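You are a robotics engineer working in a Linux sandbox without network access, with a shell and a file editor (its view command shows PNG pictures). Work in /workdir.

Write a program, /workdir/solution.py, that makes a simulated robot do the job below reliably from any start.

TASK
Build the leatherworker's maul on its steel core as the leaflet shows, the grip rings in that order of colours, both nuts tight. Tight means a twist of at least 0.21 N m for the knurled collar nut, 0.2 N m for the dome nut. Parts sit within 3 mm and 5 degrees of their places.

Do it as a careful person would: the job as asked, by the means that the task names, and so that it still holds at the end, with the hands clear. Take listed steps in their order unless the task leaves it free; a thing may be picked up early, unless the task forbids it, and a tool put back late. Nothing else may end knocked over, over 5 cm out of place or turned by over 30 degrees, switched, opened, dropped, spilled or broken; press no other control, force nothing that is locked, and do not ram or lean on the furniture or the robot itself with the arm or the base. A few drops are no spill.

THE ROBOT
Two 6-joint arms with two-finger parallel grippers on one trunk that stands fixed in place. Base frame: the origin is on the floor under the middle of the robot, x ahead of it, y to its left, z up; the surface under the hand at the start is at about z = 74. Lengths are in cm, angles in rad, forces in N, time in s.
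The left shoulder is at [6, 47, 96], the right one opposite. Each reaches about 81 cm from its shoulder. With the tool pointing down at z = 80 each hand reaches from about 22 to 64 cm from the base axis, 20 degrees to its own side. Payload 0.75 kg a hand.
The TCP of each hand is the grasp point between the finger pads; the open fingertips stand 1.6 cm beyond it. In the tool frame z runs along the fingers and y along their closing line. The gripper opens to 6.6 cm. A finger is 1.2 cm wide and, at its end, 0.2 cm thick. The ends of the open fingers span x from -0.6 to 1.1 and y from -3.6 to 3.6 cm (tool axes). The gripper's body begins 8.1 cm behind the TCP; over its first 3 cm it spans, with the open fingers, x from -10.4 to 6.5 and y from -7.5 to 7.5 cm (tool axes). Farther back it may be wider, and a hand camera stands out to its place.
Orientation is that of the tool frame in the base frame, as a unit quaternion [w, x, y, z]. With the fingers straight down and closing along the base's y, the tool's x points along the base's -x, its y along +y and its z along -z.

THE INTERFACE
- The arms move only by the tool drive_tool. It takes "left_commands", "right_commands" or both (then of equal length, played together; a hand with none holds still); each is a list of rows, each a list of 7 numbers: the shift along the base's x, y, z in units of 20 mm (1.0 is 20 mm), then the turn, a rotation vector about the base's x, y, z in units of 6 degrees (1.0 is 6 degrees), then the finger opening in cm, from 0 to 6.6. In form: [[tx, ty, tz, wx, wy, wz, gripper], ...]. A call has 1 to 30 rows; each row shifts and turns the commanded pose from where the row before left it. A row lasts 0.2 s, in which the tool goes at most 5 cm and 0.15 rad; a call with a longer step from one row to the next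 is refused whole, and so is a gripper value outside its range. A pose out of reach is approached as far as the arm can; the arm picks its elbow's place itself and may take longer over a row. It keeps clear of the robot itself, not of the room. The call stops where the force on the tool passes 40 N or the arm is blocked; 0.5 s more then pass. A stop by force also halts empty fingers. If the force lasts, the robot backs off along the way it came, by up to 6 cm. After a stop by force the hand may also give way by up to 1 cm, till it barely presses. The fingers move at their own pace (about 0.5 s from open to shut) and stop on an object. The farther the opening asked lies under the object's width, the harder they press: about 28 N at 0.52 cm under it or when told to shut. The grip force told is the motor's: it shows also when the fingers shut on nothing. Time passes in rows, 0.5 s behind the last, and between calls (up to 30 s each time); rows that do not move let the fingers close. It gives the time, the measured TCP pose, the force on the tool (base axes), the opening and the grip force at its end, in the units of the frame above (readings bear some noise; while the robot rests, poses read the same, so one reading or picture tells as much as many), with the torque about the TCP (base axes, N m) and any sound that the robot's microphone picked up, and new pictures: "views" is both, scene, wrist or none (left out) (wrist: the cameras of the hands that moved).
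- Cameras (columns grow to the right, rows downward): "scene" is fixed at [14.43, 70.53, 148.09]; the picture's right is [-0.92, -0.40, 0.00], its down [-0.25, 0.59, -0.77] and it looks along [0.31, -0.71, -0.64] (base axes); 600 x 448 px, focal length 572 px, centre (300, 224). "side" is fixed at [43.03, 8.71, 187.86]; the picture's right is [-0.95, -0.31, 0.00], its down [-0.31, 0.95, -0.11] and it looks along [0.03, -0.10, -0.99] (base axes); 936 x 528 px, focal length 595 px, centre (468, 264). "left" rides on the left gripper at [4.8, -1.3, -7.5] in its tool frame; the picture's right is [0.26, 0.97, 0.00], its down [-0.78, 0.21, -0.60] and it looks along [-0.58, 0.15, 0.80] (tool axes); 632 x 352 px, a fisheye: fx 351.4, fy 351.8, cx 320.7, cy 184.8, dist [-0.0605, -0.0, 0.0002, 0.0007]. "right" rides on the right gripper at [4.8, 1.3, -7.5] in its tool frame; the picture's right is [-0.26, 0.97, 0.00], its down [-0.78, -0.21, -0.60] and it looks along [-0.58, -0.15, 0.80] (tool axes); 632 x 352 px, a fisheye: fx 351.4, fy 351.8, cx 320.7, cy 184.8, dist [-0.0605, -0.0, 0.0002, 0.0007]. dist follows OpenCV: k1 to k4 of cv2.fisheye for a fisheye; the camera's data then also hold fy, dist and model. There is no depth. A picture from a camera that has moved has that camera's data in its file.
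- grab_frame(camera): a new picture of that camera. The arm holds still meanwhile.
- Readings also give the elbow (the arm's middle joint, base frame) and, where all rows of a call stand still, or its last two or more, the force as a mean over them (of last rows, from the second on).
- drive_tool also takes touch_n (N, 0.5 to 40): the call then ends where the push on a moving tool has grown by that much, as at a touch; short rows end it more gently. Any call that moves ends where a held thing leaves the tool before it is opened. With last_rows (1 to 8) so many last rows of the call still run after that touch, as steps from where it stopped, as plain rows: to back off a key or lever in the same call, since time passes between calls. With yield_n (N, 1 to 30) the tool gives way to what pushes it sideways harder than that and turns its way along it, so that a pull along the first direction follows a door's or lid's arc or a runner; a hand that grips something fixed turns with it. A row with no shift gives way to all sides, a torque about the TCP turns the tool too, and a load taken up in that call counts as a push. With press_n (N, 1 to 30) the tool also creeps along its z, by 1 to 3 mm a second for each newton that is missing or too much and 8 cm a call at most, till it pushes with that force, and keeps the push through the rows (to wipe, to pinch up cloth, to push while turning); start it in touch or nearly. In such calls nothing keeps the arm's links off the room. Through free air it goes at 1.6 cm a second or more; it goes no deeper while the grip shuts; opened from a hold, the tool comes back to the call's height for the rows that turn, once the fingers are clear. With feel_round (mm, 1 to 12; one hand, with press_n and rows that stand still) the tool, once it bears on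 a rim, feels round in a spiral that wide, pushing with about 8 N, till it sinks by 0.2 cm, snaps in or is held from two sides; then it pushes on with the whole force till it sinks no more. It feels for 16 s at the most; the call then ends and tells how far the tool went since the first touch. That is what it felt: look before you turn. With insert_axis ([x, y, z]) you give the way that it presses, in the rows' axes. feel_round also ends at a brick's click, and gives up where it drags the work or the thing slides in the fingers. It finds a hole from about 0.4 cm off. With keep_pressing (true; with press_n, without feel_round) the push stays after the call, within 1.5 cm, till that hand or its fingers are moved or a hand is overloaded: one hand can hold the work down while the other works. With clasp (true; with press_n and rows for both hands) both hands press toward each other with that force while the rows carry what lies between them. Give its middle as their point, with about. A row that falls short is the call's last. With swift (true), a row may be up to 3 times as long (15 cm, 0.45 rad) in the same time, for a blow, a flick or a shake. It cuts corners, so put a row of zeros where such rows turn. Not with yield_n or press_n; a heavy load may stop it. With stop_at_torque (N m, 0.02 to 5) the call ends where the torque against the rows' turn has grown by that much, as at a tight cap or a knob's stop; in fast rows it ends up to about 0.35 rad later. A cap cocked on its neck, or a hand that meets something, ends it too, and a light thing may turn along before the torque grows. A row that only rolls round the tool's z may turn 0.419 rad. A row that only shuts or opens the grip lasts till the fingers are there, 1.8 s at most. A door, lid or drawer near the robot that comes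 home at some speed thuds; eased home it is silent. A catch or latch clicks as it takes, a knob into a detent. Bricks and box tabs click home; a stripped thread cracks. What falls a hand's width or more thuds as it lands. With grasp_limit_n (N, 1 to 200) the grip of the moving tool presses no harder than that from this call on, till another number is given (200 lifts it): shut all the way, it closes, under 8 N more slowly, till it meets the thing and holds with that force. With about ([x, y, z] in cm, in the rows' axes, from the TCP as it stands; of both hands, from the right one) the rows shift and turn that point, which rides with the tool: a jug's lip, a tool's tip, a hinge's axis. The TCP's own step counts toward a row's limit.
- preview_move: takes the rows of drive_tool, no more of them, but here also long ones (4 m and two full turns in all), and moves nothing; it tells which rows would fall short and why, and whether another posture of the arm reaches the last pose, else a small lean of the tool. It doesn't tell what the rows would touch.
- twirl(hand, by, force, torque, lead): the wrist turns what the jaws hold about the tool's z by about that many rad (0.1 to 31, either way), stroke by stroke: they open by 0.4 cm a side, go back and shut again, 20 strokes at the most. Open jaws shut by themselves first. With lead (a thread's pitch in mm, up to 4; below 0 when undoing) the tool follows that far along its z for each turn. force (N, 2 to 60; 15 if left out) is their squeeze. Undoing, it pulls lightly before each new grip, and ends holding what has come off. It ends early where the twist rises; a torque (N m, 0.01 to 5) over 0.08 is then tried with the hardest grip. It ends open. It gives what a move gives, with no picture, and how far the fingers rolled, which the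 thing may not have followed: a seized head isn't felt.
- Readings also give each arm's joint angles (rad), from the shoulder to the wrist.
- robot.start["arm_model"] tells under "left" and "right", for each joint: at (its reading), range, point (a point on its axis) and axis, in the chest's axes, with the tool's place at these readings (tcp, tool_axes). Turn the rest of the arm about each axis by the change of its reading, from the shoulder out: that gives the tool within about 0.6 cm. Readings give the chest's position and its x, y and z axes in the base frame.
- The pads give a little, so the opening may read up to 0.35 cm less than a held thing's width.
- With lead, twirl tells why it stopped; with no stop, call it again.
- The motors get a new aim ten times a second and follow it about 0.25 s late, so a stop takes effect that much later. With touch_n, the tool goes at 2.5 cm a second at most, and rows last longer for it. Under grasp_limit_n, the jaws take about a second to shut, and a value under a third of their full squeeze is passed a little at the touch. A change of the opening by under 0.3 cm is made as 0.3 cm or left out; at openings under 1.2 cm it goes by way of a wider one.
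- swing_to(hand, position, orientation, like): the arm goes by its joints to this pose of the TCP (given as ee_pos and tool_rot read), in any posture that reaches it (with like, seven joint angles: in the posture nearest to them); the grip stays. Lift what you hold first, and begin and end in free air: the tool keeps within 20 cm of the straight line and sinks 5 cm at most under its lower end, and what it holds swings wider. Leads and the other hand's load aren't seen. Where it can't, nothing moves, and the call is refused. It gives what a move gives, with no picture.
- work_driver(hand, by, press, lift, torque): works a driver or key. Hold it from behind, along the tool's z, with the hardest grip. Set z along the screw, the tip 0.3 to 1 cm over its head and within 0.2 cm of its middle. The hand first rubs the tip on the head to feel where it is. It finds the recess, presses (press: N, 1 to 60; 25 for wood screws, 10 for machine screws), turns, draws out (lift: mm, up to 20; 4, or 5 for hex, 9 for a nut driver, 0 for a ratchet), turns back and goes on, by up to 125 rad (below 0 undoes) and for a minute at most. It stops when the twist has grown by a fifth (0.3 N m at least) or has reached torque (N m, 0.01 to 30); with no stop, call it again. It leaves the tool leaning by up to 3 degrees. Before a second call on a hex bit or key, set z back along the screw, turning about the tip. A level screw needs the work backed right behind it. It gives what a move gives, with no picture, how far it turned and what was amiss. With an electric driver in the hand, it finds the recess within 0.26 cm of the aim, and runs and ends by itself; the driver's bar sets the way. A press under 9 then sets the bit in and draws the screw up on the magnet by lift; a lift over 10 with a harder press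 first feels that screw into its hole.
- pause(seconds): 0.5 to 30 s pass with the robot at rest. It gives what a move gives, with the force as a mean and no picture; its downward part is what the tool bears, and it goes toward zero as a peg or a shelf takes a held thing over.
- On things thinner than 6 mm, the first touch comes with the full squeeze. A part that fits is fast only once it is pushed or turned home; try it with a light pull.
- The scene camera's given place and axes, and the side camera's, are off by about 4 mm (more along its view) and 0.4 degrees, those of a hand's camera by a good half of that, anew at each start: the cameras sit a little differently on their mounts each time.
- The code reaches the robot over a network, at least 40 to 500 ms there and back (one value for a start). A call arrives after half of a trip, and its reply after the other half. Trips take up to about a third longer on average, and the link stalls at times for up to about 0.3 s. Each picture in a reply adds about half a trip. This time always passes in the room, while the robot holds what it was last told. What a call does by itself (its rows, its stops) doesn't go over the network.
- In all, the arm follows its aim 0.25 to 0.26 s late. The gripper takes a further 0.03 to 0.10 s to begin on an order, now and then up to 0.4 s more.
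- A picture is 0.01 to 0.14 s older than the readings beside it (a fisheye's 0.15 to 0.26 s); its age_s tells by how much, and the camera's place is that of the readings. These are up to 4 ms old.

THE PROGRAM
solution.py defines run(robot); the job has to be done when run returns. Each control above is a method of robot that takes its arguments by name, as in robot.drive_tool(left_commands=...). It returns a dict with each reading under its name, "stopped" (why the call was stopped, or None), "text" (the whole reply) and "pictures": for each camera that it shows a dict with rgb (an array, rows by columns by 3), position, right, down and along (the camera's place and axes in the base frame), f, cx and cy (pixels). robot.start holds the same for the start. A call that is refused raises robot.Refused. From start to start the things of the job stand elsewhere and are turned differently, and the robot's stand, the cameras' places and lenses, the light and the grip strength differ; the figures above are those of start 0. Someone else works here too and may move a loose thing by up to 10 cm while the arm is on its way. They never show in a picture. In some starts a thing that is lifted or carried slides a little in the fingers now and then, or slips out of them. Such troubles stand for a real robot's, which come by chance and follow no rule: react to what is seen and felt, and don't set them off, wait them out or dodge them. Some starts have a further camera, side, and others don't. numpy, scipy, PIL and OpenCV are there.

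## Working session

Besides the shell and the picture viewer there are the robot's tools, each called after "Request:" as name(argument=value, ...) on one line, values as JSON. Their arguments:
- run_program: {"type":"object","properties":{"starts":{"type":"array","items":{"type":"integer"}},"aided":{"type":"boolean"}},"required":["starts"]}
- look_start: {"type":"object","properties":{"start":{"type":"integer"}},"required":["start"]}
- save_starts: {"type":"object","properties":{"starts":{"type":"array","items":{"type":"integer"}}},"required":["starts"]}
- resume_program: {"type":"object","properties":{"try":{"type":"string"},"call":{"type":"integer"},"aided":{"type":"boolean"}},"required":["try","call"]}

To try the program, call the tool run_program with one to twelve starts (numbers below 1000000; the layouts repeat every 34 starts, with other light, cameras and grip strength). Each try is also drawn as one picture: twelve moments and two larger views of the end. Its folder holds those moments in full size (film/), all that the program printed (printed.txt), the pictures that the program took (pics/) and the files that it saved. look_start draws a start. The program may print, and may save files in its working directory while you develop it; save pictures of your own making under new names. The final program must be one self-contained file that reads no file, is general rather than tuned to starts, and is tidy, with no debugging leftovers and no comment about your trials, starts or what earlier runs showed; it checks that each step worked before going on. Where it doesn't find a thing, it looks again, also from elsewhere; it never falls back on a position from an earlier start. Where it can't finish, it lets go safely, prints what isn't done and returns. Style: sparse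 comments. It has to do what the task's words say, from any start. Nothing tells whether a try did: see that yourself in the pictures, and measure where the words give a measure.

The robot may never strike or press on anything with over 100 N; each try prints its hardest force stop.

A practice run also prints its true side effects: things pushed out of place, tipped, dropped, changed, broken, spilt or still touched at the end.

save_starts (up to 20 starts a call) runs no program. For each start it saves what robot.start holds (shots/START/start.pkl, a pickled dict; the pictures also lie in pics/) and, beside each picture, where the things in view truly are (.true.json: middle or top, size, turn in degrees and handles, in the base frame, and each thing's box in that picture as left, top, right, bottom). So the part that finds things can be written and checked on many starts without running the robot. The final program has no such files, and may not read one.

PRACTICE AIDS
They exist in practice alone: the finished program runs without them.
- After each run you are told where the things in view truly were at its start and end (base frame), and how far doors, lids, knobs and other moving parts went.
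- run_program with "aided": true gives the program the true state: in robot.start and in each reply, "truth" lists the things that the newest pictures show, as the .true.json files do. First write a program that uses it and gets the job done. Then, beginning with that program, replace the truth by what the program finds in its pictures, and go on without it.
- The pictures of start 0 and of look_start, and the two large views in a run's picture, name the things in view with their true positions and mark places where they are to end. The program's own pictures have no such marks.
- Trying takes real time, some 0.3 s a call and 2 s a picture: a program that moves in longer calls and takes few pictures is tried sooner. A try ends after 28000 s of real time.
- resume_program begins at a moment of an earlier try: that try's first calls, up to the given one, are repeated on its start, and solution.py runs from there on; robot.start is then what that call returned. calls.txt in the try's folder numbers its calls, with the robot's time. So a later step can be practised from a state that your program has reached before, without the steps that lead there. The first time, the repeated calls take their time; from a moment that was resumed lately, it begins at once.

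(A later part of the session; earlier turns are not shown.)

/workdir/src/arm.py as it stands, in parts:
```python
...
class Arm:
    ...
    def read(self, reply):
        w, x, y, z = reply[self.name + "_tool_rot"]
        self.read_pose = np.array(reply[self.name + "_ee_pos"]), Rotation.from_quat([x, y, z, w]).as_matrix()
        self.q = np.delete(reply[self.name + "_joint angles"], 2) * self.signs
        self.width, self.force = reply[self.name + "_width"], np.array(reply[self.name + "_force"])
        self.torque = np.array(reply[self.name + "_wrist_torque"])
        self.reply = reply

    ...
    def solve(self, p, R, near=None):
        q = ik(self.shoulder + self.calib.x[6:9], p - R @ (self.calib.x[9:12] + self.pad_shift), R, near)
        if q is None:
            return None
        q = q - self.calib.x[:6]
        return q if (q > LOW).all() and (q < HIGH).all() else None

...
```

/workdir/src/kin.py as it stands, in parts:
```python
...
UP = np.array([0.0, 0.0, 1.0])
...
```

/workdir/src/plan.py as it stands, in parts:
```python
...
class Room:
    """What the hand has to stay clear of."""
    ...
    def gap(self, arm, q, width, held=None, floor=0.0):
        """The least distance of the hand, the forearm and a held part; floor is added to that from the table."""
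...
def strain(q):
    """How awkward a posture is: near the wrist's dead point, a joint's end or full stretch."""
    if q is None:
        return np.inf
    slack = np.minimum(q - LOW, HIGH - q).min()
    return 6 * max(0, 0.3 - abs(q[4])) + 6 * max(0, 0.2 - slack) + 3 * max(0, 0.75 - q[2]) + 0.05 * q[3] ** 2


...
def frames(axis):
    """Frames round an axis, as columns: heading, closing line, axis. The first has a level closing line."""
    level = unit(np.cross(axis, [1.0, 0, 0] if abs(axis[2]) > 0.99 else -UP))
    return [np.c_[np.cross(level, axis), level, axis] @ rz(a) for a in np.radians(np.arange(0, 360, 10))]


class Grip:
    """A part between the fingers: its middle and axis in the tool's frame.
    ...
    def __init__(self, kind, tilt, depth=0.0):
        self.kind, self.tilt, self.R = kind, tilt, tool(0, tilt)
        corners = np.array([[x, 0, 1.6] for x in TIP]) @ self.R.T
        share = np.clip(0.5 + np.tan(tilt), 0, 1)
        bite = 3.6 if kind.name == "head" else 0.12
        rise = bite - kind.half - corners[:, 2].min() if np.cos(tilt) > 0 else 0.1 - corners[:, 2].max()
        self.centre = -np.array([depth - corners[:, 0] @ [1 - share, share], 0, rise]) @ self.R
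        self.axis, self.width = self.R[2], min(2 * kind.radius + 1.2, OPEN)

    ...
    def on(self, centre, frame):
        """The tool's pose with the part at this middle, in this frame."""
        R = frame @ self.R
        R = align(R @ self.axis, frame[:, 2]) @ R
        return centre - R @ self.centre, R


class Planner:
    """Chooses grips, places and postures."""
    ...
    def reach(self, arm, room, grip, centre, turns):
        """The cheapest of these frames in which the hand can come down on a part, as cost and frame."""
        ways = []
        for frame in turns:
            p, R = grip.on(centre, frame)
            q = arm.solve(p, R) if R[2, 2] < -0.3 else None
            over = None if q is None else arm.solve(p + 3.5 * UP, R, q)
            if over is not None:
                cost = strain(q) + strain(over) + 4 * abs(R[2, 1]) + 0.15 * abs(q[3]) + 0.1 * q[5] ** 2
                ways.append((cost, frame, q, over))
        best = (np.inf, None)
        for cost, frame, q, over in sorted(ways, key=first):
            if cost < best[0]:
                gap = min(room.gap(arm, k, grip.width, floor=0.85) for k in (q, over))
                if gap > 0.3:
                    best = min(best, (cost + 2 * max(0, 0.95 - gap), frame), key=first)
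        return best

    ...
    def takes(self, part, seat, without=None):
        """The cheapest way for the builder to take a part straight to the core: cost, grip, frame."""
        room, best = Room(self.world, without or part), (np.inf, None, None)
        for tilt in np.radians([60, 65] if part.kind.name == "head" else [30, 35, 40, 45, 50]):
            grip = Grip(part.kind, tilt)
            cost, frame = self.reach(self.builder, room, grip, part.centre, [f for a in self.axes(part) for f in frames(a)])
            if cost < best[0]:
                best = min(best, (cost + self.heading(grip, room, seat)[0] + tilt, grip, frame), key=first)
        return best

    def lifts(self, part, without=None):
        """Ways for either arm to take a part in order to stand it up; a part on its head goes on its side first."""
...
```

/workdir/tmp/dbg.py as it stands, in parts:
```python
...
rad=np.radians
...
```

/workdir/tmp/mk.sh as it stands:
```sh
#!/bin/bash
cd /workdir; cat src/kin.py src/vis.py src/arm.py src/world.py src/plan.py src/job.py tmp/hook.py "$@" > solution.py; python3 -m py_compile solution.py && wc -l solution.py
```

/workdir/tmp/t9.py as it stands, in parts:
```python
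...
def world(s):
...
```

```bash
cd /workdir; cat runs/008_start11/log.txt | head -150; ls runs/008_start11; cat tmp/exp6.py; cat tmp/o1.txt tmp/o2.txt; cat tmp/tab.py
```

```text
pads 0.04 [-0.09 -0.21 -0.03]
pads 0.21 [ 0.22  0.11 -0.25]
dome nut [ 55.78 -44.1   76.25] [ 0. -0.  1.] 0.71
red ring [ 43.65 -34.17  75.75] [ 0. -0.  1.] 0.69
beige ring [ 61.13 -42.78  75.75] [ 0. -0.  1.] 0.68
collar nut [ 43.28 -17.69  75.9 ] [0. 0. 1.] 0.64
black ring [ 56.05 -32.5   75.75] [ 0. -0.  1.] 0.64
beige ring [45.93  8.57 75.75] [ 0. -0.  1.] 0.63
brown ring [ 60.43 -13.22  75.75] [0. 0. 1.] 0.62
pommel [ 50.46 -35.19  75.65] [ 0. -0.  1.] 0.62
beige ring [51.71 20.75 75.75] [ 0. -0.  1.] 0.61
brown ring [40.93 14.46 75.75] [0. 0. 1.] 0.6
red ring [41.63 22.67 75.75] [0. 0. 1.] 0.56
head [39.87 -3.78 78.5 ] [0. 0. 1.] 0.55
black ring [52.28 13.77 75.75] [ 0. -0.  1.] 0.5
plate [ 40.99 -23.98  75.6 ] [0. 0. 1.] 0.46
core [ 51.11 -13.54  75.2 ] [-0.23  0.03 -0.  ] 71.85
options [(np.float64(0.66), 60), (np.float64(0.7), 65)]
pick head [0.04 0.02 0.  ] 0.6 [1.]
   [1]
 at True [ 0.   -0.07  0.07] [-2.3 -1.8  2.2]
 width 5.54 [ 0.01 -0.02 -0.06]
   [2]
 held [-0.09 -0.01 -0.1 ] [ 0.06 -0.34 -0.1 ] 0.51 [0.57] 5.54
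thread 0.65 86.57
 core 0 [ 51.12 -13.45  96.8 ] [0. 0. 0. 0. 0. 0.]
   [3]
 held [0.12 0.04 0.1 ] [-0.2  -0.22  0.34] 0.58 [0.59] 5.52
 core 0 [ 51.12 -13.45  96.8 ] [0. 0. 0. 0. 0. 0.]
   [4]
 held [ 0.   -0.03 -0.01] [-0.03  0.14  0.05] 0.6 [0.59] 5.52
 over True [ 0.03  0.01 -0.1 ] [ 0.  -0.8  0.1] [ 0.35  0.44  1.4   1.09  1.11 -1.59]
 in None [0.02 0.05 0.02] [ 0.7  0.3 -0.1]
 in None [ 0.07  0.08 -0.48] [-1.9 -0.7 -1. ]
 in None [ 0.07  0.05 -0.55] [ 1.2 -0.5 -0.5]
   [5]
 held [-0.02  0.04  0.05] [ 0.07 -0.02 -0.12] 0.62 [0.59] 5.52
 down 17.61 None [-0.03 -0.06 -0.04] [0.7 0.3 0.4]
 down 14.32 None [-0.04 -0.03 -0.14] [ 0.9 -0.1 -0.2]
 down 11.03 None [-0.2  -0.05  0.06] [1.  0.5 0.1]
 down 7.73 None [-0.07 -0.11  0.23] [ 2.1 -0.3  1.4]
 down 4.44 None [-0.01 -0.07 -0.16] [-4.2 -1.3  0.8]
 down 1.15 None [-0.03 -0.08  0.01] [-4.7 -2.9  0.3]
   [6]
 held [-0.   -0.   -0.03] [-0.03 -0.03  0.05] 0.49 [0.59] 5.52
   [7]
 seated [ 0.03 -0.07 -0.16] 0.62
options [(np.float64(27.66), 30), (np.float64(23.5), 40), (np.float64(1.37), 45), (np.float64(1.66), 50)]
pick plate [-0.03 -0.1  -0.  ] 0.65 [0.83]
   [8]
 at False [0.09 0.01 0.15] [ 3.2 -2.1 13.7]
 width 4.48 [ 0.12 -0.26  0.14]
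   [9]
 held [ 0.14 -0.04 -0.14] [-0.22 -0.96  0.22] 0.56 [0.88] 4.48
thread 1.59 56.57
 core 0 [ 51.12 -13.45  96.8 ] [0. 0. 0. 0. 0. 0.]
   [10]
 held [-0.09  0.07  0.05] [-0.12 -0.1   0.12] 0.55 [0.82] 4.48
 core 0.29 [ 51.12 -13.45  96.8 ] [0. 0. 0. 0. 0. 0.]
   [11]
 held [ 0.06 -0.01 -0.01] [-0.12 -0.18  0.12] 0.56 [0.83] 4.48
 over True [ 0.01 -0.    0.02] [-0.5  0.4 -3.2] [ 0.53  0.31  1.57  0.54  0.63 -0.78]
 in None [ 0.12 -0.05  0.58] [-3.2 -2.8 -0.9]
 in None [ 0.18 -0.02  0.12] [-5.4 -3.2 -1.9]
 in None [ 0.2  -0.   -0.15] [-2.6 -0.8 -0.6]
   [12]
 held [ 0.01 -0.02 -0.02] [ 0.06  0.12 -0.06] 0.55 [0.83] 4.48
 down 17.61 None [-0.1   0.11  0.14] [1.7 0.3 1.3]
 down 14.33 None [ 0.04 -0.11  0.16] [0.8 0.5 1.1]
 down 11.04 None [-0.06  0.04 -0.01] [ 0.9 -0.2  1.5]
 down 7.75 None [-0.03 -0.08  0.24] [2.2 0.  0.9]
   [13]
 held [ 0.    0.02 -0.01] [ 0.08  0.03 -0.08] 0.52 [0.86] 4.48
   [14]
 seated [-0.06 -0.05  0.07] 0.43
options [(np.float64(25.39), 30), (np.float64(1.64), 40), (np.float64(1.27), 45), (np.float64(1.38), 50)]
pick collar nut [ 0.05  0.04 -0.  ] 0.69 [1.]
   [15]
 at False [0.07 0.08 0.13] [4.  3.9 9.2]
 width 3.1 [ 0.24 -0.12  0.14]
   [16]
 held [ 0.13  0.01 -0.06] [ 0.47  0.63 -0.47] 0.44 [0.79] 3.1
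thread 1.16 56.57
 core 0 [ 51.12 -13.45  96.8 ] [0. 0. 0. 0. 0. 0.]
   [17]
 held [ 0.09 -0.    0.07] [-0.32  0.36  0.33] 0.39 [0.76] 3.1
 core 0.17 [ 51.12 -13.45  96.8 ] [0. 0. 0. 0. 0. 0.]
   [18]
 held [-0.01  0.01 -0.02] [ 0.05 -0.05 -0.06] 0.41 [0.78] 3.1
 over True [ 0.03 -0.01 -0.04] [-0.3 -1.1 -3.4] [ 0.52  0.3   1.6   0.62  0.61 -0.86]
 in None [0.04 0.01 0.49] [ 0.3 -1.3  1.3]
 in None [0.07 0.04 0.15] [-2.9 -2.2 -1.1]
 in None [ 0.1   0.05 -0.28] [-2.1 -1.4 -1. ]
   [19]
 held [-0.04  0.01 -0.01] [ 0.01 -0.07 -0.01] 0.39 [0.78] 3.1
 down 18.06 None [-0.01 -0.01  0.13] [0.8 0.3 0.9]
 down 15.23 None [-0.   -0.06  0.05] [0.1 0.5 0.7]
 down 12.39 None [-0.07  0.01  0.06] [0.8 0.8 1. ]
 down 9.55 None [ 0.02 -0.07  0.13] [1.6 0.9 1.3]
   [20]
 held [-0.   -0.02  0.03] [ 0.12 -0.49 -0.12] 0.41 [0.81] 3.1
   [21]
 seated [0.12 0.02 0.11] 0.36
sweep 65.0 [ 31.57 -23.43]
   [22]
 nut [-0.01 -0.04  0.11] 0.5
0 foot 9.51 True w 3.07 [-1.7 -2.9  0.2] [-0.04  0.01  0.03]
     None [-0.   -0.05  0.01] [-3.1 -3.9  2.4] [-0.08  0.02  0.1 ] 3.07 []
     None [0.   0.01 0.01] [-3.6 -3.   1.1] [-0.01  0.08  0.12] 3.07 []
     None [-0.02  0.01  0.05] [-1.  -2.7  0.4] [ 0.14 -0.02  0.16] 3.07 []
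clock: 239.4
left_ee_pos: [21.87, 52.1, 104.24]
left_tool_rot: [0.005, 0.001, 1.0, 0.003]
left_force: [-0.3, 0.7, 0.7]
left_wrist_torque: [0.01, 0.01, 0.0]
left_width: 6.59
left_finger_force: 0.0
left_joint angles: [-0.307, -0.654, 0.0, 2.199, -0.003, 1.587, -0.311]
left_elbow: [-6.92, 42.92, 123.4]
right_ee_pos: [50.87, -12.85, 86.06]
right_tool_rot: [0.527, 0.173, 0.827, -0.094]
right_force: [-1.0, -2.7, 0.4]
right_wrist_torque: [0.14, -0.02, 0.16]
right_width: 3.07
right_finger_force: 23.2
right_joint angles: [0.969, 0.801, 0.0, 1.415, 1.817, -1.145, -1.0]
right_elbow: [20.48, -25.8, 112.6]
right joints allow a turn about the tool's z of: [4.014, -1.92]
chest position: [0.02, -0.0, 95.99]
chest axes: [[1.0, 0.0, -0.0001], [0.0, 1.0, 0.0], [0.0001, 0.0, 1.0]]
   [23]
 nut [-0.03 -0.06 -0.05] 0.41
1 foot 9.46 False w 3.1 [ 3.   2.7 -0.2] [-0.02 -0.12 -0.03]
     None [ 0.03 -0.07 -0.04] [-1.1 -1.9  0. ] [0.02 0.07 0.13] 3.1 []
     None [ 0.06 -0.03 -0.03] [ 0.  -3.4  0. ] [ 0.16 -0.05  0.16] 3.1 []
     None [ 0.07 -0.03 -0.04] [-2.3 -4.4 -0.6] [ 0.16 -0.03  0.13] 3.1 []
   [24]
 nut [-0.01 -0.04  0.01] 0.52
2 foot 9.47 True w 3.07 [4.2 2.  0.1] [ 0.06 -0.11  0.05]
     None [-0.08 -0.08 -0.09] [-1.  -3.  -0.1] [0.05 0.07 0.13] 3.07 []
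     None [ 0.03 -0.01 -0.1 ] [-0.7 -2.9 -0.5] [0.14 0.02 0.16] 3.07 []
     None [-0.02 -0.02 -0.09] [-0.2 -3.   0.3] [ 0.17 -0.09  0.19] 3.07 []
   [25]
 nut [-0.01 -0.04 -0.05] 0.46
3 foot 9.41 False w 3.1 [-2.  -2.8  2.2] [-0.12  0.09  0.04]
     None [-0.   -0.04 -0.07] [-1.2 -2.2 -0.1] [-0.04  0.    0.1 ] 3.1 []
     None [-0.05 -0.06 -0.05] [-0.2 -2.4 -1.5] [ 0.13 -0.01  0.16] 3.1 []
     None [ 0.    0.01 -0.06] [-1.9 -3.9 -0.4] [0.08 0.04 0.16] 3.1 []
   [26]
 nut [-0.   -0.04 -0.  ] 0.51
calls.txt
d001_pick.jpg
d002_held.jpg
d003_held.jpg
d004_held.jpg
d005_held.jpg
d006_held.jpg
d007_seat.jpg
d008_pick.jpg
d009_held.jpg
d010_held.jpg
d011_held.jpg
d012_held.jpg
d013_held.jpg
d014_seat.jpg
d015_pick.jpg
d016_held.jpg
d017_held.jpg
d018_held.jpg
d019_held.jpg
d020_held.jpg
d021_seat.jpg
d022_nut.jpg
d023_nut.jpg
d024_nut.jpg
d025_nut.jpg
d026_nut.jpg
d027_nut.jpg
d028_nut.jpg
d029_nut.jpg
d030_nut.jpg
d031_nut.jpg
d032_nut.jpg
d033_nut.jpg
d034_nut.jpg
d035_nut.jpg
d036_nut.jpg
d037_nut.jpg
d038_nut.jpg
d039_nut.jpg
d040_nut.jpg
d041_nut.jpg
d042_nut.jpg
d043_nut.jpg
d044_nut.jpg
d045_nut.jpg
d046_nut.jpg
d047_nut.jpg
film
film.png
log.txt
pics
printed.txt
solution.py
def run(robot):
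    job = Job(robot)
    try:
        job.survey()
        for name in ('head', 'plate'):
            held = job.fetch(name)
            job.thread(held, job.height)
            job.let_go(held)
        held = job.fetch('collar nut')
        job.thread(held, 9.4)
        job.height = 9.4
        job.let_go(held)
        job.world.parts.pop()
        kind, arm, foot = held.kind, job.builder, 9.4
        grasp, yaws = job.sweep(kind, foot)
        log('sweep', np.degrees(grasp.tilt), np.degrees(yaws[[0, -1]]))
        p, R = arm.forward(job.arc(grasp, foot, yaws[:1])[0])
        job.go(arm, arm.solve(p - 4 * R[:, 2], R, arm.q))
        job.line(arm, p, R)
        for k in range(26):
            foot = job.nut_foot(kind, foot)
            p, R = arm.forward(job.arc(grasp, foot, yaws[:1])[0])
            ok = arm.settle(p, R, (0.08, 0.08, 0.1), 0.03, 4)
            arm.set_grip(0)
            log(k, 'foot', foot, ok, 'w', arm.width, arm.force, np.array(arm.reply['right_wrist_torque']))
            path = job.arc(grasp, foot, yaws, 0.175, arm.q)[1:]
            for part in np.array_split(path, 3):
                st = arm.follow(part, free=False)
                log('    ', st, arm.pose()[0] - arm.forward(part[-1])[0], arm.force, np.array(arm.reply['right_wrist_torque']), arm.width, [l for l in arm.reply['text'].split('\n') if 'sound' in l.lower()])
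                if st: break
            if k == 0: log(arm.reply['text'])
            arm.set_grip(grasp.width)
            if st: break
            arm.follow(job.arc(grasp, foot, yaws[::-1], 0, arm.q)[1:], still=2)
    except Exception:
        log(traceback.format_exc())
0 3s hea>l30(0.4):60(1.6) pla>l15(0.3):45(2.4) col:45(1.9)[75:60,-60] bla:35(1.1) bro>l0(0.6):35(1.0) bei:35(0.8) red:30(0.9) bei:30(0.7) red>l15(0.6):30(0.6) bei:50(2.6) bro>l50(3.1):30(1.0) bla>l15(0.4):30(0.8) pom:40(3.1) dom>r-140(1.5):45(2.0)[80:68,-68]
2 3s hea:60(2.7) pla:45(2.1) col:40(2.4)[75:60,-60] bla:40(1.4) bro:40(1.3) bei:35(1.0) red:30(0.8) bei>l15(0.6):30(0.6) red>l15(0.4):30(0.6) bei>l15(0.4):30(0.6) bro>l15(0.4):30(0.8) bla>l-40(2.6):30(0.9) pom:40(0.8) dom:30(1.6)[80:68,-68]
4 3s hea:60(1.7) pla:45(2.1) col:45(2.0)[75:60,-60] bla:45(2.5) bro:35(1.3) bei:50(3.0) red:30(0.7) bei>l40(2.4):30(0.6) red>l15(0.5):30(0.6) bei>l15(0.4):30(0.6) bro>l15(0.4):30(0.8) bla>l15(0.4):30(0.8) pom:30(0.7) dom:30(1.7)[80:68,-68]
6 3s hea>l30(0.4):60(1.7) pla:45(3.5) col:50(4.5)[75:60,-60] bla:40(1.4) bro:35(1.3) bei:45(1.1) red:30(0.8) bei>l0(0.6):30(0.6) red>l15(0.4):30(0.6) bei>l15(0.4):30(0.6) bro:45(2.2) bla>l15(0.5):30(0.8) pom:40(0.8) dom:30(1.8)[80:68,-68]
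8 3s hea:60(2.5) pla:45(2.2) col:45(4.5)[75:75,-75] bla FAIL [ 67.6 -42.1  75.4] inf bro:35(1.3) bei:40(1.3) red:40(0.9) bei:45(3.3) red>l15(0.4):30(0.6) bei>l0(0.6):30(0.6) bro:30(1.3) bla>l30(0.6):30(0.8) pom:30(0.9) dom:40(1.9)[80:75,-75]
10 3s hea:60(2.7) pla:45(2.4) col:45(2.2)[75:75,-75] bla:35(1.1) bro:35(1.3) bei:40(1.3) red:30(0.7) bei:30(0.9) red>l15(0.4):30(0.6) bei:45(2.5) bro>l15(0.6):30(0.8) bla:30(1.0) pom:45(0.9) dom:40(1.9)[80:75,-75]
12 3s hea:65(2.2) pla:45(2.4) col:45(2.5)[75:75,-75] bla:35(1.1) bro:40(1.4) bei:35(0.9) red:45(2.0) bei:30(1.1) red:30(3.0) bei>l30(0.5):30(0.6) bro:45(1.3) bla>l15(0.6):30(0.8) pom:30(0.6) dom:45(1.9)[80:75,-75]
14 3s hea:65(1.9) pla:45(2.4) col:40(2.4)[75:75,-75] bla:40(1.6) bro:35(1.3) bei:35(1.0) red:30(2.1) bei:30(1.1) red>l15(0.5):30(0.6) bei>l15(0.4):30(0.6) bro>l15(0.4):30(0.8) bla:50(2.4) pom:30(0.6) dom:30(1.8)[80:75,-75]
16 3s hea>l40(0.5):60(1.9) pla:45(4.2) col>l50(2.1):40(2.4)[75:60,-60] bla:35(1.3) bro:35(0.9) bei:45(1.2) red:45(0.9) bei>l15(0.8):30(0.6) red:50(3.5) bei>l0(0.7):30(0.6) bro>l15(0.4):30(0.8) bla>l0(0.5):30(1.1) pom:30(0.9) dom:45(1.9)[80:68,-68]
18 3s hea:65(2.1) pla:45(3.8) col:45(5.4)[75:75,-75] bla:35(1.7) bro:35(1.4) bei:35(1.4) red:30(0.7) bei:30(1.4) red:45(1.1) bei:30(2.3) bro:45(1.5) bla>l30(1.1):30(0.8) pom:40(0.8) dom:30(1.7)[80:75,-75]
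20 3s hea:60(2.5) pla:45(2.4) col:40(2.0)[75:75,-75] bla:35(1.4) bro:35(1.7) bei:45(1.3) red:30(1.0) bei>l15(0.4):30(0.6) red>l30(0.5):30(0.6) bei>l15(0.4):30(0.6) bro:30(2.5) bla:45(2.6) pom:30(1.1) dom:30(2.0)[80:75,-75]
22 3s hea:60(4.3) pla:45(3.4) col:40(2.3)[75:60,-60] bla>l40(0.9):35(1.3) bro:35(1.4) bei:45(1.0) red:30(1.0) bei>l15(0.4):30(0.6) red>l15(0.4):30(0.6) bei>l15(0.5):30(0.6) bro:40(4.6) bla>l15(0.4):30(0.8) pom:40(3.1) dom>r-135(1.6):50(2.5)[80:68,-68]
24 3s hea:65(5.5) pla>l30(0.4):45(2.3) col:40(2.7)[75:60,-60] bla:40(1.2) bro:45(1.0) bei:35(1.0) red:30(0.7) bei>l15(0.4):30(0.6) red>l15(0.5):30(0.6) bei>l15(0.6):30(0.6) bro>l15(0.4):30(0.8) bla:40(4.9) pom:30(0.6) dom>r-140(1.5):45(2.0)[80:68,-68]
26 3s hea:60(2.0) pla:45(2.3) col:40(2.4)[70:60,-60] bla:45(1.4) bro:40(1.2) bei:35(1.1) red:35(1.8) bei>l30(2.3):30(0.6) red>l15(0.4):30(0.6) bei>l15(0.8):30(0.6) bro>l15(0.4):30(0.9) bla>l30(0.5):30(0.9) pom:30(0.6) dom FAIL [64.5 -3.6 76.2] inf[80:68,-68]
28 3s hea:60(2.5) pla:45(3.7) col:45(3.4)[75:75,-75] bla:35(3.2) bro:40(1.0) bei:35(0.8) red:30(1.0) bei:30(0.7) red>l30(0.5):30(0.6) bei:30(2.3) bro>l15(0.4):30(0.8) bla>l15(0.4):30(0.8) pom:30(0.9) dom:35(2.2)[80:75,-75]
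30 3s hea:60(2.3) pla:50(2.2) col:40(2.4)[75:75,-75] bla:40(1.2) bro:35(0.8) bei:35(1.2) red:30(1.4) bei>l30(2.6):30(0.6) red>l15(0.4):30(0.6) bei>l15(0.4):30(0.6) bro>l15(0.4):30(0.8) bla:35(1.4) pom:45(1.1) dom:40(1.8)[80:75,-75]
32 3s hea:60(1.7) pla:45(2.0) col:40(2.1)[75:60,-60] bla>l40(1.0):35(1.3) bro:35(1.3) bei:40(1.0) red:30(0.7) bei>l15(0.5):30(0.7) red>l30(2.4):30(0.6) bei>l15(0.4):30(0.6) bro>l15(1.1):30(0.9) bla>l15(0.5):30(0.8) pom>l15(0.4):30(0.6) dom:30(1.6)[80:68,-68]
1 3s hea:60(1.7) pla:45(3.6) col:40(2.2)[75:68,-68] bla>l50(2.3):35(1.5) bro:50(3.8) bei:35(1.2) red:35(0.8) bei:50(2.9) red>l30(2.0):30(0.6) bei:35(3.4) bro>l15(0.4):30(0.8) bla>l15(0.5):30(0.9) pom>l40(0.6):30(0.6) dom:30(2.1)[80:75,-75]
3 3s hea:60(2.6) pla:45(2.0) col:40(2.5)[75:75,-75] bla:35(1.0) bro:40(1.1) bei:35(1.2) red:30(0.7) bei:35(3.5) red>l15(0.4):30(0.6) bei>l30(0.5):30(0.6) bro>l15(0.4):30(0.8) bla>l15(0.5):30(0.8) pom:45(0.9) dom:30(2.0)[80:75,-75]
5 3s hea>l40(0.5):60(1.6) pla:45(2.2) col:45(2.4)[75:60,-60] bla:35(1.3) bro:35(1.4) bei:35(1.2) red:45(0.9) bei:45(2.4) red>l15(0.4):30(0.7) bei>l0(0.7):30(0.6) bro>l15(0.4):30(0.8) bla>l15(0.5):30(0.8) pom>l40(0.9):30(0.6) dom:30(1.7)[80:68,-68]
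7 3s hea:60(1.7) pla:45(2.4) col FAIL [58.2 -9.3 75.9] inf[75:75,-75] bla:35(1.6) bro:40(1.1) bei:40(0.9) red:30(0.7) bei>l15(0.4):30(0.6) red:30(0.7) bei>l15(0.5):30(0.6) bro>l15(0.4):30(0.8) bla:45(1.8) pom:45(2.1) dom:30(2.4)[80:75,-75]
9 3s hea:60(1.7) pla:45(2.3) col:45(2.3)[70:68,-68] bla:35(3.6) bro:30(3.2) bei:35(1.0) red>l40(2.3):30(0.6) bei>l15(0.4):30(0.6) red FAIL [62.4 -9.6 75.7] inf bei>l15(0.4):30(0.6) bro>l15(1.0):30(0.8) bla>l40(0.6):30(0.8) pom:35(1.4) dom:50(2.0)[80:75,-75]
11 3s hea:60(1.7) pla:45(2.2) col:45(2.1)[75:75,-75] bla:35(1.5) bro:40(2.6) bei:40(0.9) red:40(1.0) bei:30(0.8) red>l15(1.4):30(0.6) bei>l15(0.4):30(0.6) bro:45(2.8) bla>l15(0.4):30(0.8) pom:45(0.9) dom:30(2.0)[80:75,-75]
13 2s hea:60(4.6) pla:45(2.2) col:45(2.4)[75:60,-60] bla:45(1.2) bro:35(1.2) bei:35(1.8) red:30(0.7) bei>l15(0.4):30(0.6) red:50(2.7) bei>l15(0.4):30(0.6) bro>l15(0.4):30(0.8) bla>l0(0.7):30(0.9) pom:30(0.6) dom:30(1.9)[80:68,-68]
15 3s hea:65(5.3) pla:45(2.2) col:45(2.2)[75:60,-60] bla:35(1.4) bro:35(1.4) bei:35(2.8) red:45(1.4) bei>l15(0.4):30(0.6) red>l15(0.4):30(0.6) bei>l15(0.4):30(0.6) bro>l15(0.4):30(0.8) bla>l30(1.9):30(0.8) pom:30(0.6) dom:45(1.9)[80:68,-68]
17 3s hea>l15(0.3):60(1.6) pla:45(2.1) col:40(2.3)[75:60,-60] bla:40(1.7) bro:35(1.6) bei:35(1.2) red:30(0.7) bei>l15(0.5):30(0.6) red>l15(0.4):30(0.6) bei>l30(2.0):30(0.6) bro>l15(0.4):30(0.8) bla>l30(2.1):30(0.9) pom:30(2.0) dom:30(2.0)[80:68,-68]
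19 3s hea:65(2.4) pla:45(2.3) col:40(2.6)[75:60,-60] bla:35(1.6) bro:45(1.0) bei:35(1.2) red:50(5.9) bei>l15(0.4):30(0.6) red>l0(0.6):30(0.7) bei>l15(0.4):30(0.6) bro>l15(0.4):30(0.8) bla>l15(0.4):30(0.8) pom>l50(1.4):50(0.9) dom:40(2.0)[80:68,-68]
21 3s hea:60(2.3) pla:45(2.1) col:40(5.3)[75:75,-75] bla:35(1.5) bro:35(1.3) bei:35(0.8) red:40(1.4) bei:40(1.3) red>l15(0.4):30(0.6) bei:45(2.5) bro>l15(0.5):30(0.8) bla:50(3.0) pom:30(0.6) dom:30(1.8)[80:75,-75]
23 3s hea>l40(0.7):60(1.9) pla:45(3.4) col:50(3.8)[75:60,-60] bla:35(1.4) bro:35(1.2) bei:50(2.0) red:30(1.0) bei>l30(2.0):30(0.6) red>l15(0.5):30(0.6) bei>l15(0.4):30(0.6) bro>l15(0.4):30(0.8) bla>l15(0.4):30(0.8) pom>l30(0.5):30(0.6) dom:30(1.6)[80:68,-68]
25 3s hea:65(2.0) pla:45(2.4) col:40(2.0)[75:60,-60] bla:35(1.1) bro:50(1.3) bei:35(0.9) red>l15(0.4):30(0.6) bei>l15(0.4):30(0.6) red FAIL [ 67.5 -27.6  75.5] inf bei>l15(0.5):30(0.6) bro>l15(0.5):30(0.8) bla>l15(0.4):30(0.8) pom>l15(0.4):30(0.6) dom:30(1.8)[80:68,-68]
27 3s hea:60(1.7) pla:45(2.4) col:50(4.5)[75:60,-60] bla:35(1.0) bro:50(1.3) bei:40(0.9) red:30(1.1) bei>l0(0.6):30(0.6) red>l15(2.0):30(0.6) bei>l15(0.4):30(0.6) bro>l15(0.5):30(0.9) bla>l15(0.4):30(0.8) pom:50(2.4) dom:30(1.6)[80:68,-68]
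29 3s hea>l50(0.7):60(1.7) pla:50(4.4) col:45(2.3)[75:60,-60] bla>l15(0.4):35(1.3) bro:45(1.0) bei:35(1.2) red:35(0.9) bei>l0(0.6):30(0.7) red>l15(0.4):30(0.6) bei>l15(0.4):30(0.6) bro>l15(0.4):30(0.8) bla>l0(0.7):30(0.8) pom:30(1.1) dom:30(2.1)[80:68,-68]
31 3s hea:60(3.6) pla:45(3.5) col:40(2.4)[75:68,-68] bla:40(1.3) bro:50(1.3) bei:35(1.1) red:45(1.1) bei>l15(0.4):30(0.6) red>l15(0.4):30(0.6) bei>l15(0.4):30(0.6) bro:45(2.9) bla>l15(0.9):30(0.9) pom:30(0.7) dom:30(1.7)[80:75,-75]
33 3s hea:60(1.7) pla:45(2.4) col:40(2.5)[75:68,-68] bla:35(1.6) bro:35(1.3) bei:40(0.9) red:40(1.1) bei>l15(0.4):30(0.6) red>l15(0.5):30(0.6) bei>l15(0.4):30(0.6) bro>l-40(2.6):30(0.9) bla>l15(0.4):30(0.8) pom:30(0.9) dom:45(2.0)[80:75,-75]
import json,glob
def things(s):
    out={}
    for f in glob.glob(f'/workdir/shots/{s}/pics/*.true.json'):
        for t in json.load(open(f))['things']:
            if 'centre' in t and 'tilt' in t: out[(t['name'],tuple(t['centre']))]=t
    return list(out.values())
if __name__=='__main__':
  import numpy as np
  for s in range(26,34):
    T=things(s)
    core=[t['centre'] for t in T if t['name']=='maul core']; b=[t for t in T if t['name']=='maul board']
    print(s,len(T),'core',core,'board',[(x['centre'],x['yaw']) for x in b], end=' ')
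    for t in T:
        if t['name'] in('maul core','maul board'): continue
        if t['tilt']>2: print('|',t['name'].split()[-1],t['centre'],t['tilt'],end=' ')
    print()
  names=set()
  for s in range(34):
    for t in things(s): names.add((t['name'],tuple(t['size'])))
  print(sorted(names))
  for s in range(34):
    T=[t for t in things(s) if t['name'] not in ('maul board',)]
    P=np.array([t['centre'][:2] for t in T]);R=np.array([t['size'][0]/2 for t in T])
    D=np.linalg.norm(P[:,None]-P[None],axis=2)-R[:,None]-R[None]+np.eye(len(P))*99
    i,j=np.unravel_index(D.argmin(),D.shape)
    reach=np.minimum(np.linalg.norm(P-[6,47],axis=1),np.linalg.norm(P-[6,-47],axis=1))
    print(s,'gap %.1f'%D.min(),T[i]['name'][-8:],'/',T[j]['name'][-8:],'reach %.0f'%reach.max(),T[reach.argmax()]['name'][-8:],P[reach.argmax()], 'x',P[:,0].min(),P[:,0].max(),'y',P[:,1].min(),P[:,1].max())
  for t in json.load(open('/workdir/shots/16/pics/000_scene.true.json'))['things']:
    if 'tilt' not in t: print(t)
```

View /workdir/start0/pics/000_scene.png

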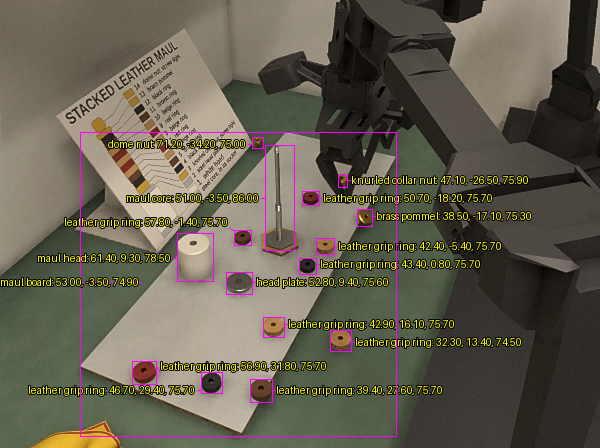

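```bash
cd /workdir; cat tmp/mont.py; python3 tmp/mont.py 3 0.5 runs/008_start11/d00{1,2,3,4,8,9}_*.jpg runs/008_start11/d0{10,11,14,15,18,22}_*.jpg; tail -60 runs/008_start11/log.txt; head -c 1500 runs/008_start11/printed.txt
```

```text
import sys,cv2,numpy as np,os
def mont(files,cols=2,scale=1.0,out='/workdir/tmp/a.png',crop=None):
    ims=[]
    for f in files:
        im=cv2.imread(f) if isinstance(f,str) else f
        if crop: im=im[crop[1]:crop[3],crop[0]:crop[2]]
        im=cv2.resize(im,None,fx=scale,fy=scale,interpolation=cv2.INTER_CUBIC if scale>1 else cv2.INTER_AREA)
        if isinstance(f,str): cv2.putText(im,os.path.basename(f)[:-4],(4,14),0,.5,(0,255,255),1)
        ims.append(im)
    h=max(i.shape[0] for i in ims);w=max(i.shape[1] for i in ims)
    ims=[cv2.copyMakeBorder(i,0,h-i.shape[0],0,w-i.shape[1],0) for i in ims]
    while len(ims)%cols: ims.append(ims[0]*0)
    cv2.imwrite(out,np.vstack([np.hstack(ims[i:i+cols]) for i in range(0,len(ims),cols)]))
if __name__=='__main__':
    mont(sys.argv[3:],int(sys.argv[1]),float(sys.argv[2]))
   [38]
 nut [-0.01 -0.08 -0.05] 0.47
16 foot 9.08 True w 3.1 [-3.4 -3.1  2.2] [-0.04  0.14  0.01]
     None [-0.01 -0.08  0.01] [-0.4 -2.5 -0.6] [0.04 0.07 0.14] 3.1 []
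     None [ 0.01 -0.05  0.02] [-0.9 -1.8 -1.4] [0.18 0.   0.18] 3.1 []
     None [-0.08 -0.1   0.03] [-1.3 -2.7 -1.5] [ 0.19 -0.01  0.15] 3.1 []
   [39]
 nut [-0.02 -0.08 -0.03] 0.45
17 foot 9.05 True w 3.07 [1.7 0.8 4. ] [0.   0.14 0.05]
     None [-0.02 -0.09 -0.01] [-1.6 -1.4 -1.3] [0.09 0.08 0.15] 3.07 []
     None [ 0.   -0.02 -0.02] [-3.  -3.2 -0.9] [ 0.05 -0.01  0.15] 3.09 []
     None [-0.02 -0.06 -0.01] [-3.2 -3.4 -1.7] [0.16 0.   0.16] 3.09 []
   [40]
 nut [ 0.   -0.09 -0.02] 0.45
18 foot 9.03 False w 3.1 [-3.5 -4.3  2.3] [0.03 0.13 0.03]
     None [-0.04 -0.1   0.03] [-0.9 -1.5 -0.5] [0.11 0.08 0.1 ] 3.1 []
     None [-0.05 -0.12  0.04] [-1.2 -1.8 -0.9] [0.14 0.02 0.15] 3.1 []
     None [-0.05 -0.11  0.03] [-0.7 -2.8 -0.2] [0.2  0.   0.17] 3.1 []
   [41]
 nut [-0.02 -0.04 -0.04] 0.45
19 foot 9.0 True w 3.07 [-5.  -3.   1.9] [0.02 0.08 0.03]
     None [ 0.01 -0.05  0.  ] [-1.7 -2.2  1.1] [0.04 0.05 0.15] 3.07 []
     None [-0.07 -0.09  0.03] [-0.6 -1.2 -1. ] [0.16 0.01 0.15] 3.07 []
     None [-0.05 -0.04 -0.  ] [-1.5 -2.5 -0.8] [ 0.13 -0.05  0.16] 3.07 []
   [42]
 nut [-0.01 -0.07 -0.02] 0.45
20 foot 8.97 True w 3.1 [-4.9 -3.1  3.1] [ 0.03  0.06 -0.01]
     None [-0.08 -0.13  0.08] [-1.1 -2.3  0.2] [0.08 0.06 0.15] 3.09 []
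     None [ 0.05 -0.05  0.05] [-2.3 -2.9  1.6] [0.07 0.05 0.11] 3.1 []
     None [ 0.04 -0.05  0.04] [-2.5 -2.9 -0.6] [0.09 0.01 0.18] 3.1 []
   [43]
 nut [-0.01 -0.07 -0.02] 0.45
21 foot 8.95 True w 3.09 [-3.7 -3.3  2.2] [ 0.06 -0.05  0.03]
     None [-0.02 -0.11  0.05] [-1.1 -0.9 -0.2] [0.09 0.03 0.09] 3.07 []
     None [ 0.04 -0.09  0.03] [-1.7 -1.8 -0.3] [ 0.1  -0.02  0.14] 3.07 []
     None [ 0.04 -0.12  0.06] [-1.8 -2.1 -1. ] [ 0.2  -0.07  0.16] 3.07 []
   [44]
 nut [-0.02 -0.06 -0.02] 0.44
22 foot 8.93 True w 3.1 [ 1.7 -1.   4.1] [-0.01  0.16 -0.04]
     None [ 0.03 -0.08  0.02] [-1.5 -1.4 -1.5] [0.09 0.09 0.18] 3.1 []
     None [ 0.04 -0.09  0.03] [-1.2 -2.7 -0.5] [0.11 0.04 0.17] 3.1 []
     None [ 0.09 -0.04  0.02] [-2.7 -2.9 -1.5] [ 0.05 -0.03  0.17] 3.1 []
   [45]
 nut [-0.03 -0.07 -0.05] 0.46
23 foot 8.87 True w 3.07 [1.4 0.1 3. ] [-0.03  0.11  0.04]
     None [-0.03 -0.11 -0.  ] [-1.4 -1.8  0. ] [0.1  0.12 0.11] 3.07 []
     None [-0.02 -0.06 -0.03] [-1.6 -1.  -0.3] [0.14 0.02 0.18] 3.07 []
     None [-0.01 -0.06 -0.03] [-1.8 -2.5 -0.8] [0.1  0.   0.15] 3.07 []
   [46]
 nut [-0.01 -0.07 -0.01] 0.42
24 foot 8.87 False w 3.1 [-3.7 -1.6  0.7] [ 0.03  0.12 -0.01]
     None [ 0.01 -0.06  0.07] [-2.  -1.4  1.6] [0.08 0.16 0.09] 3.1 []
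     None [ 0.06 -0.04  0.07] [-1.  -2.2 -0.5] [0.07 0.05 0.14] 3.1 []
     None [ 0.01 -0.08  0.09] [-0.5 -3.2  0.4] [ 0.19 -0.08  0.14] 3.1 []
   [47]
 nut [-0.02 -0.07 -0.03] 0.45
25 foot 8.84 False w 3.07 [-2.2 -2.5 -0.5] [ 0.1  -0.05  0.04]
     None [-0.03 -0.12  0.23] [-0.5 -1.5  0.2] [0.09 0.11 0.14] 3.07 []
     None [ 0.04 -0.05  0.19] [-1.4 -3.2  0.9] [ 0.11 -0.01  0.14] 3.07 []
     None [ 0.12 -0.08  0.16] [-1.3 -4.1  0.5] [ 0.1  -0.03  0.14] 3.07 []
```

View /workdir/tmp/a.png

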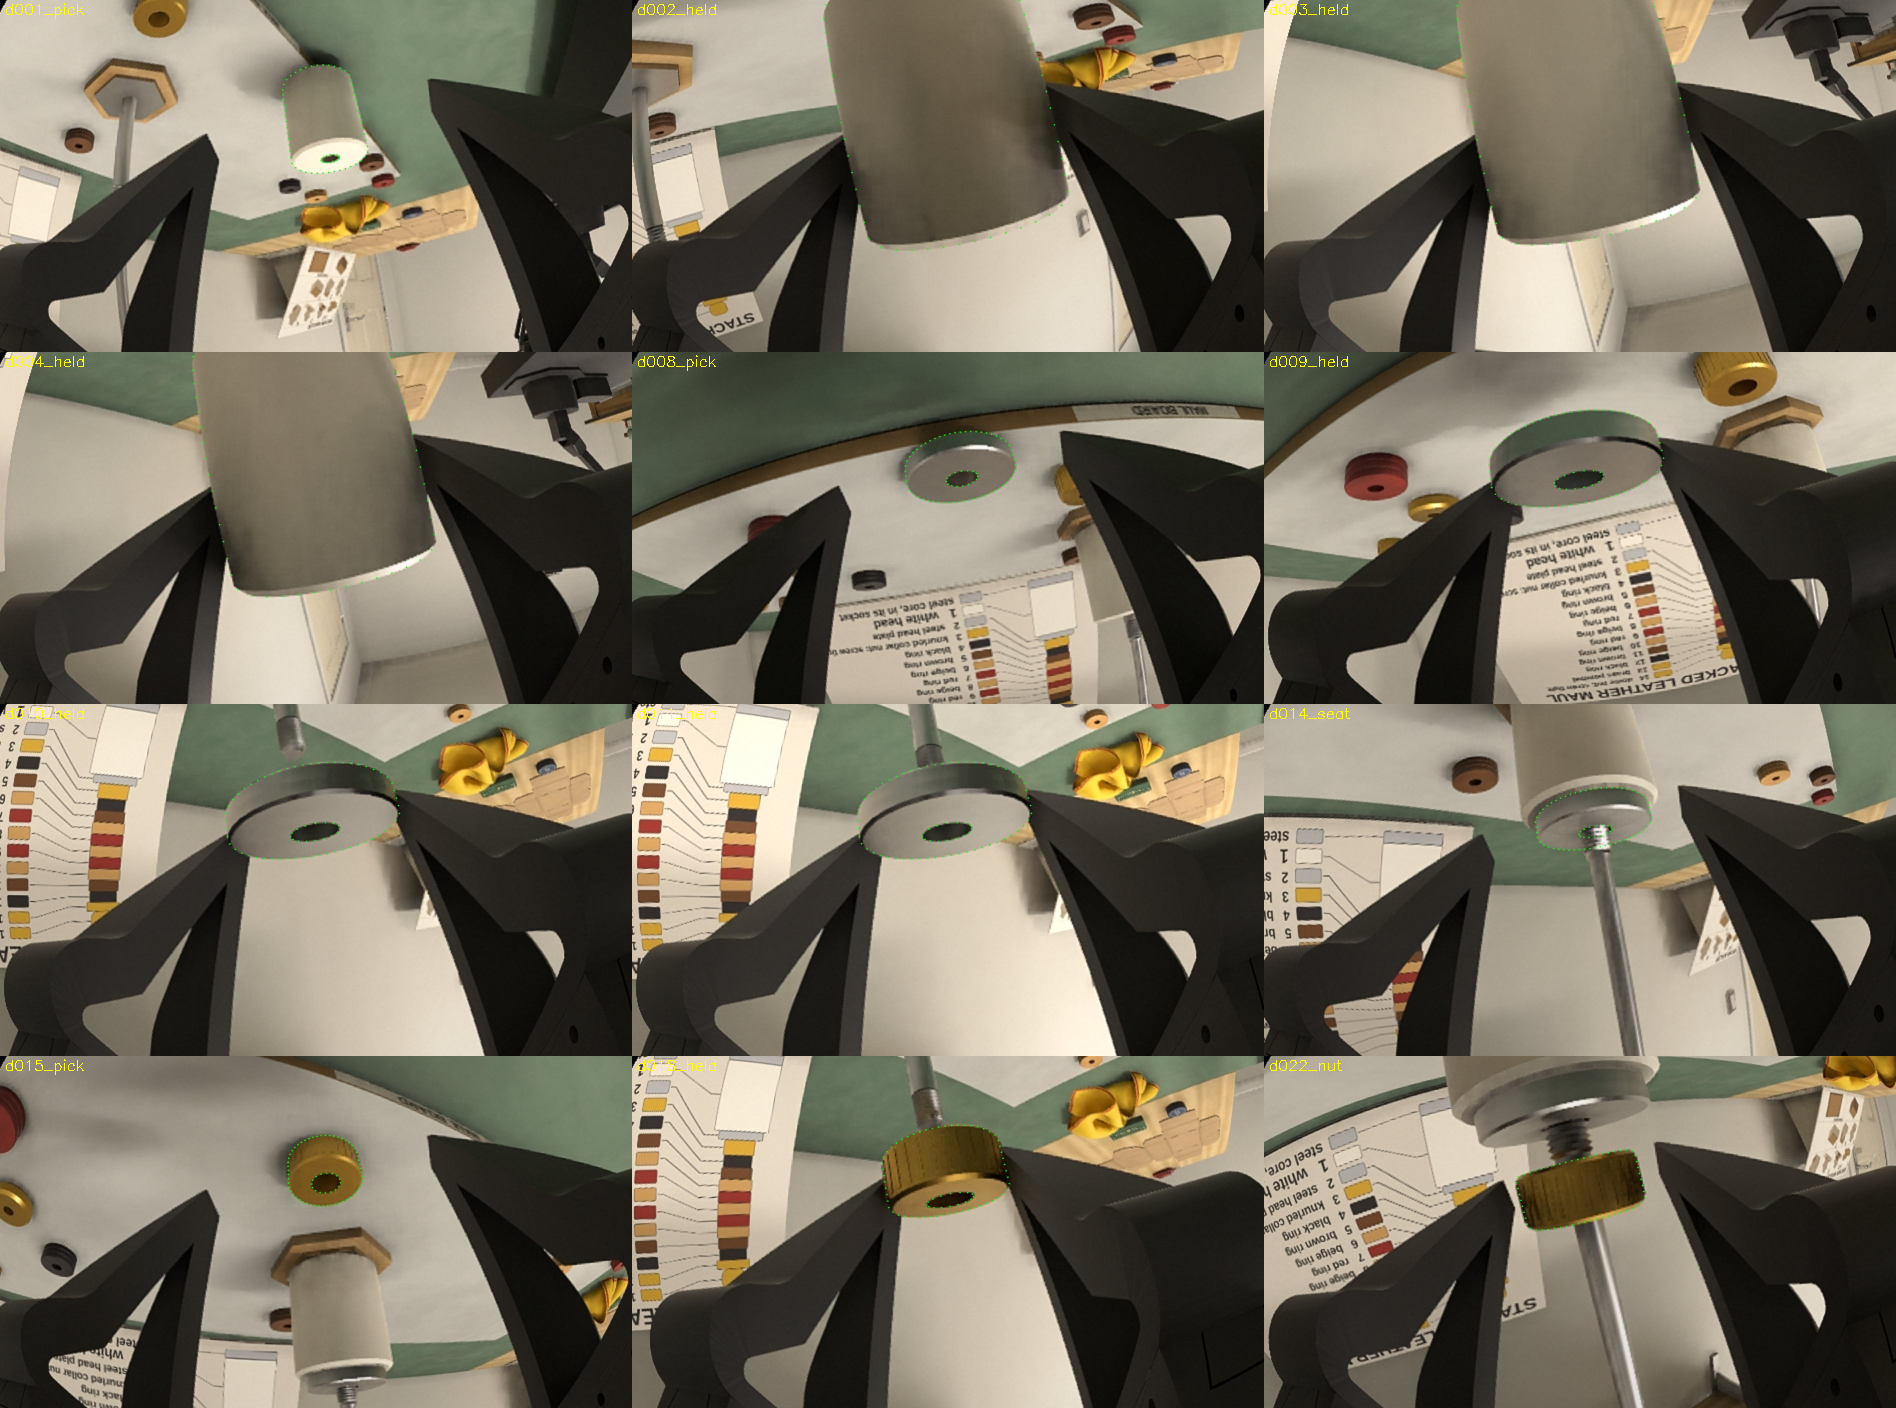

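```bash
cd /workdir; python3 - <<'E'
import re
s=open('src/plan.py').read()
s=s.replace('bite = 3.6 if kind.name == "head" else 0.12','bite = 3.6 if kind.name == "head" else 0.22')
s=s.replace('floor=0.85','floor=0.75')
s=s.replace('else [30, 35, 40, 45, 50]):','else [30, 35, 40, 45, 50, 60, 70, 80]):')
open('src/plan.py','w').write(s)
E
cat > tmp/t10.py <<'E'
exec(open('/workdir/tmp/t9.py').read().split("if __name__")[0])
for s,P in ((7,(58.2,-9.3)),(9,(62.4,-9.6)),(26,(64.5,-3.6)),(8,(67.6,-42.1)),(25,(67.5,-27.6))):
    W,arms=world(s);pl=Planner(W,arms)
    part=min(W.parts,key=lambda p:np.linalg.norm(p.centre[:2]-P))
    print(s,part.kind.name,part.centre,part.axis,'core',W.core.x[:2],'leaflet',W.leaflet,'takes',pl.takes(part,12)[0],[(round(c,1),a.name,round(np.degrees(g.tilt))) for c,a,g,f in pl.lifts(part)])
    room=Room(W,part)
    for arm in arms:
      best=[]
      for tilt in range(0,85,5):
        g=Grip(part.kind,rad(tilt))
        for k,f in enumerate(frames(part.axis)):
            p,R=g.on(part.centre,f);q=arm.solve(p,R)
            if q is not None and R[2,2]<-0.3:
                o=arm.solve(p+3.5*UP,R,q)
                best.append((round(room.gap(arm,q,g.width,floor=2),2),round(room.gap(arm,q,g.width,floor=0.75),2),None if o is None else round(room.gap(arm,o,g.width),2),tilt,round(np.degrees(np.arctan2(R[1,2],R[0,2]))),round(strain(q),1),round(R[2,1],2)))
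      print('  ',arm.name,[tuple(map(lambda v:v if v is None else float(v),b)) for b in sorted(best,key=lambda b:-b[1])[:6]])
E
python3 tmp/t10.py
```

```text
7 collar nut [58.2 -9.3 75.9] [0. 0. 1.] core [ 51.  -13.5] leaflet 72.0 takes inf []
   left []
   right [(0.34, 0.34, 0.78, 20.0, 70.0, 1.1, 0.0), (0.24, 0.24, 0.24, 25.0, 70.0, 0.4, 0.0), (0.23, 0.23, 0.23, 30.0, 60.0, 0.0, 0.0), (0.2, 0.2, 0.2, 25.0, -10.0, 1.0, 0.0), (0.2, 0.2, 0.2, 30.0, 0.0, 0.1, 0.0), (0.14, 0.14, 0.54, 25.0, 60.0, 0.1, 0.0)]
9 red ring [62.4 -9.6 75.7] [0. 0. 1.] core [ 56.  -13.5] leaflet 77.0 takes inf []
   left []
   right [(-0.33, -0.33, -0.33, 30.0, 60.0, 1.2, 0.0), (-0.15, -0.43, -0.15, 65.0, -10.0, 1.1, 0.0), (-0.59, -0.59, -0.39, 60.0, -10.0, 1.0, 0.0), (-0.87, -0.87, -0.67, 30.0, 10.0, 1.0, 0.0), (-0.87, -0.87, -0.67, 35.0, 10.0, 0.4, 0.0), (-0.99, -0.99, -0.79, 35.0, 60.0, 0.5, 0.0)]
26 dome nut [64.5 -3.6 76.2] [0. 0. 1.] core [56.  -8.5] leaflet 77.0 takes inf []
   left []
   right [(-0.52, -0.52, -0.32, 50.0, 50.0, 1.0, 0.0), (-1.01, -1.01, -0.81, 55.0, 50.0, 0.9, 0.0), (-1.25, -1.25, -1.25, 60.0, 50.0, 1.1, 0.0), (-1.5, -1.5, -1.3, 55.0, 60.0, 1.2, 0.0), (-1.63, -1.63, -1.63, 65.0, 50.0, 0.9, 0.0), (-1.69, -1.69, -1.69, 65.0, 40.0, 1.2, 0.0)]
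8 black ring [ 67.6 -42.1  75.4] [0.69 0.   0.72] core [ 51.  -13.5] leaflet 72.0 takes 3.655926160559149 []
   left []
   right [(0.62, 0.62, 2.35, 60.0, 66.0, 0.7, 0.35), (0.55, 0.55, 2.47, 65.0, 71.0, 0.9, 0.45), (0.52, 0.52, 2.38, 60.0, 51.0, 0.2, 0.24), (0.52, 0.52, 2.39, 60.0, -51.0, 0.5, -0.24), (0.5, 0.5, 2.51, 65.0, 59.0, 0.2, 0.35), (0.49, 0.49, 2.5, 65.0, -59.0, 0.7, -0.35)]
25 red ring [ 67.5 -27.6  75.5] [0.66 0.   0.75] core [51.  -3.5] leaflet 72.0 takes 3.4841596679893874 []
   left []
   right [(0.77, 0.77, 2.51, 60.0, 73.0, 1.3, 0.42), (0.61, 0.61, 2.55, 60.0, 61.0, 0.5, 0.33), (0.6, 0.6, 2.63, 65.0, 67.0, 0.6, 0.42), (0.52, 0.52, 2.59, 65.0, 55.0, 0.1, 0.33), (0.51, 0.51, 2.42, 55.0, 54.0, 1.4, 0.22), (0.48, 0.48, 2.73, 70.0, 72.0, 0.9, 0.5)]
```

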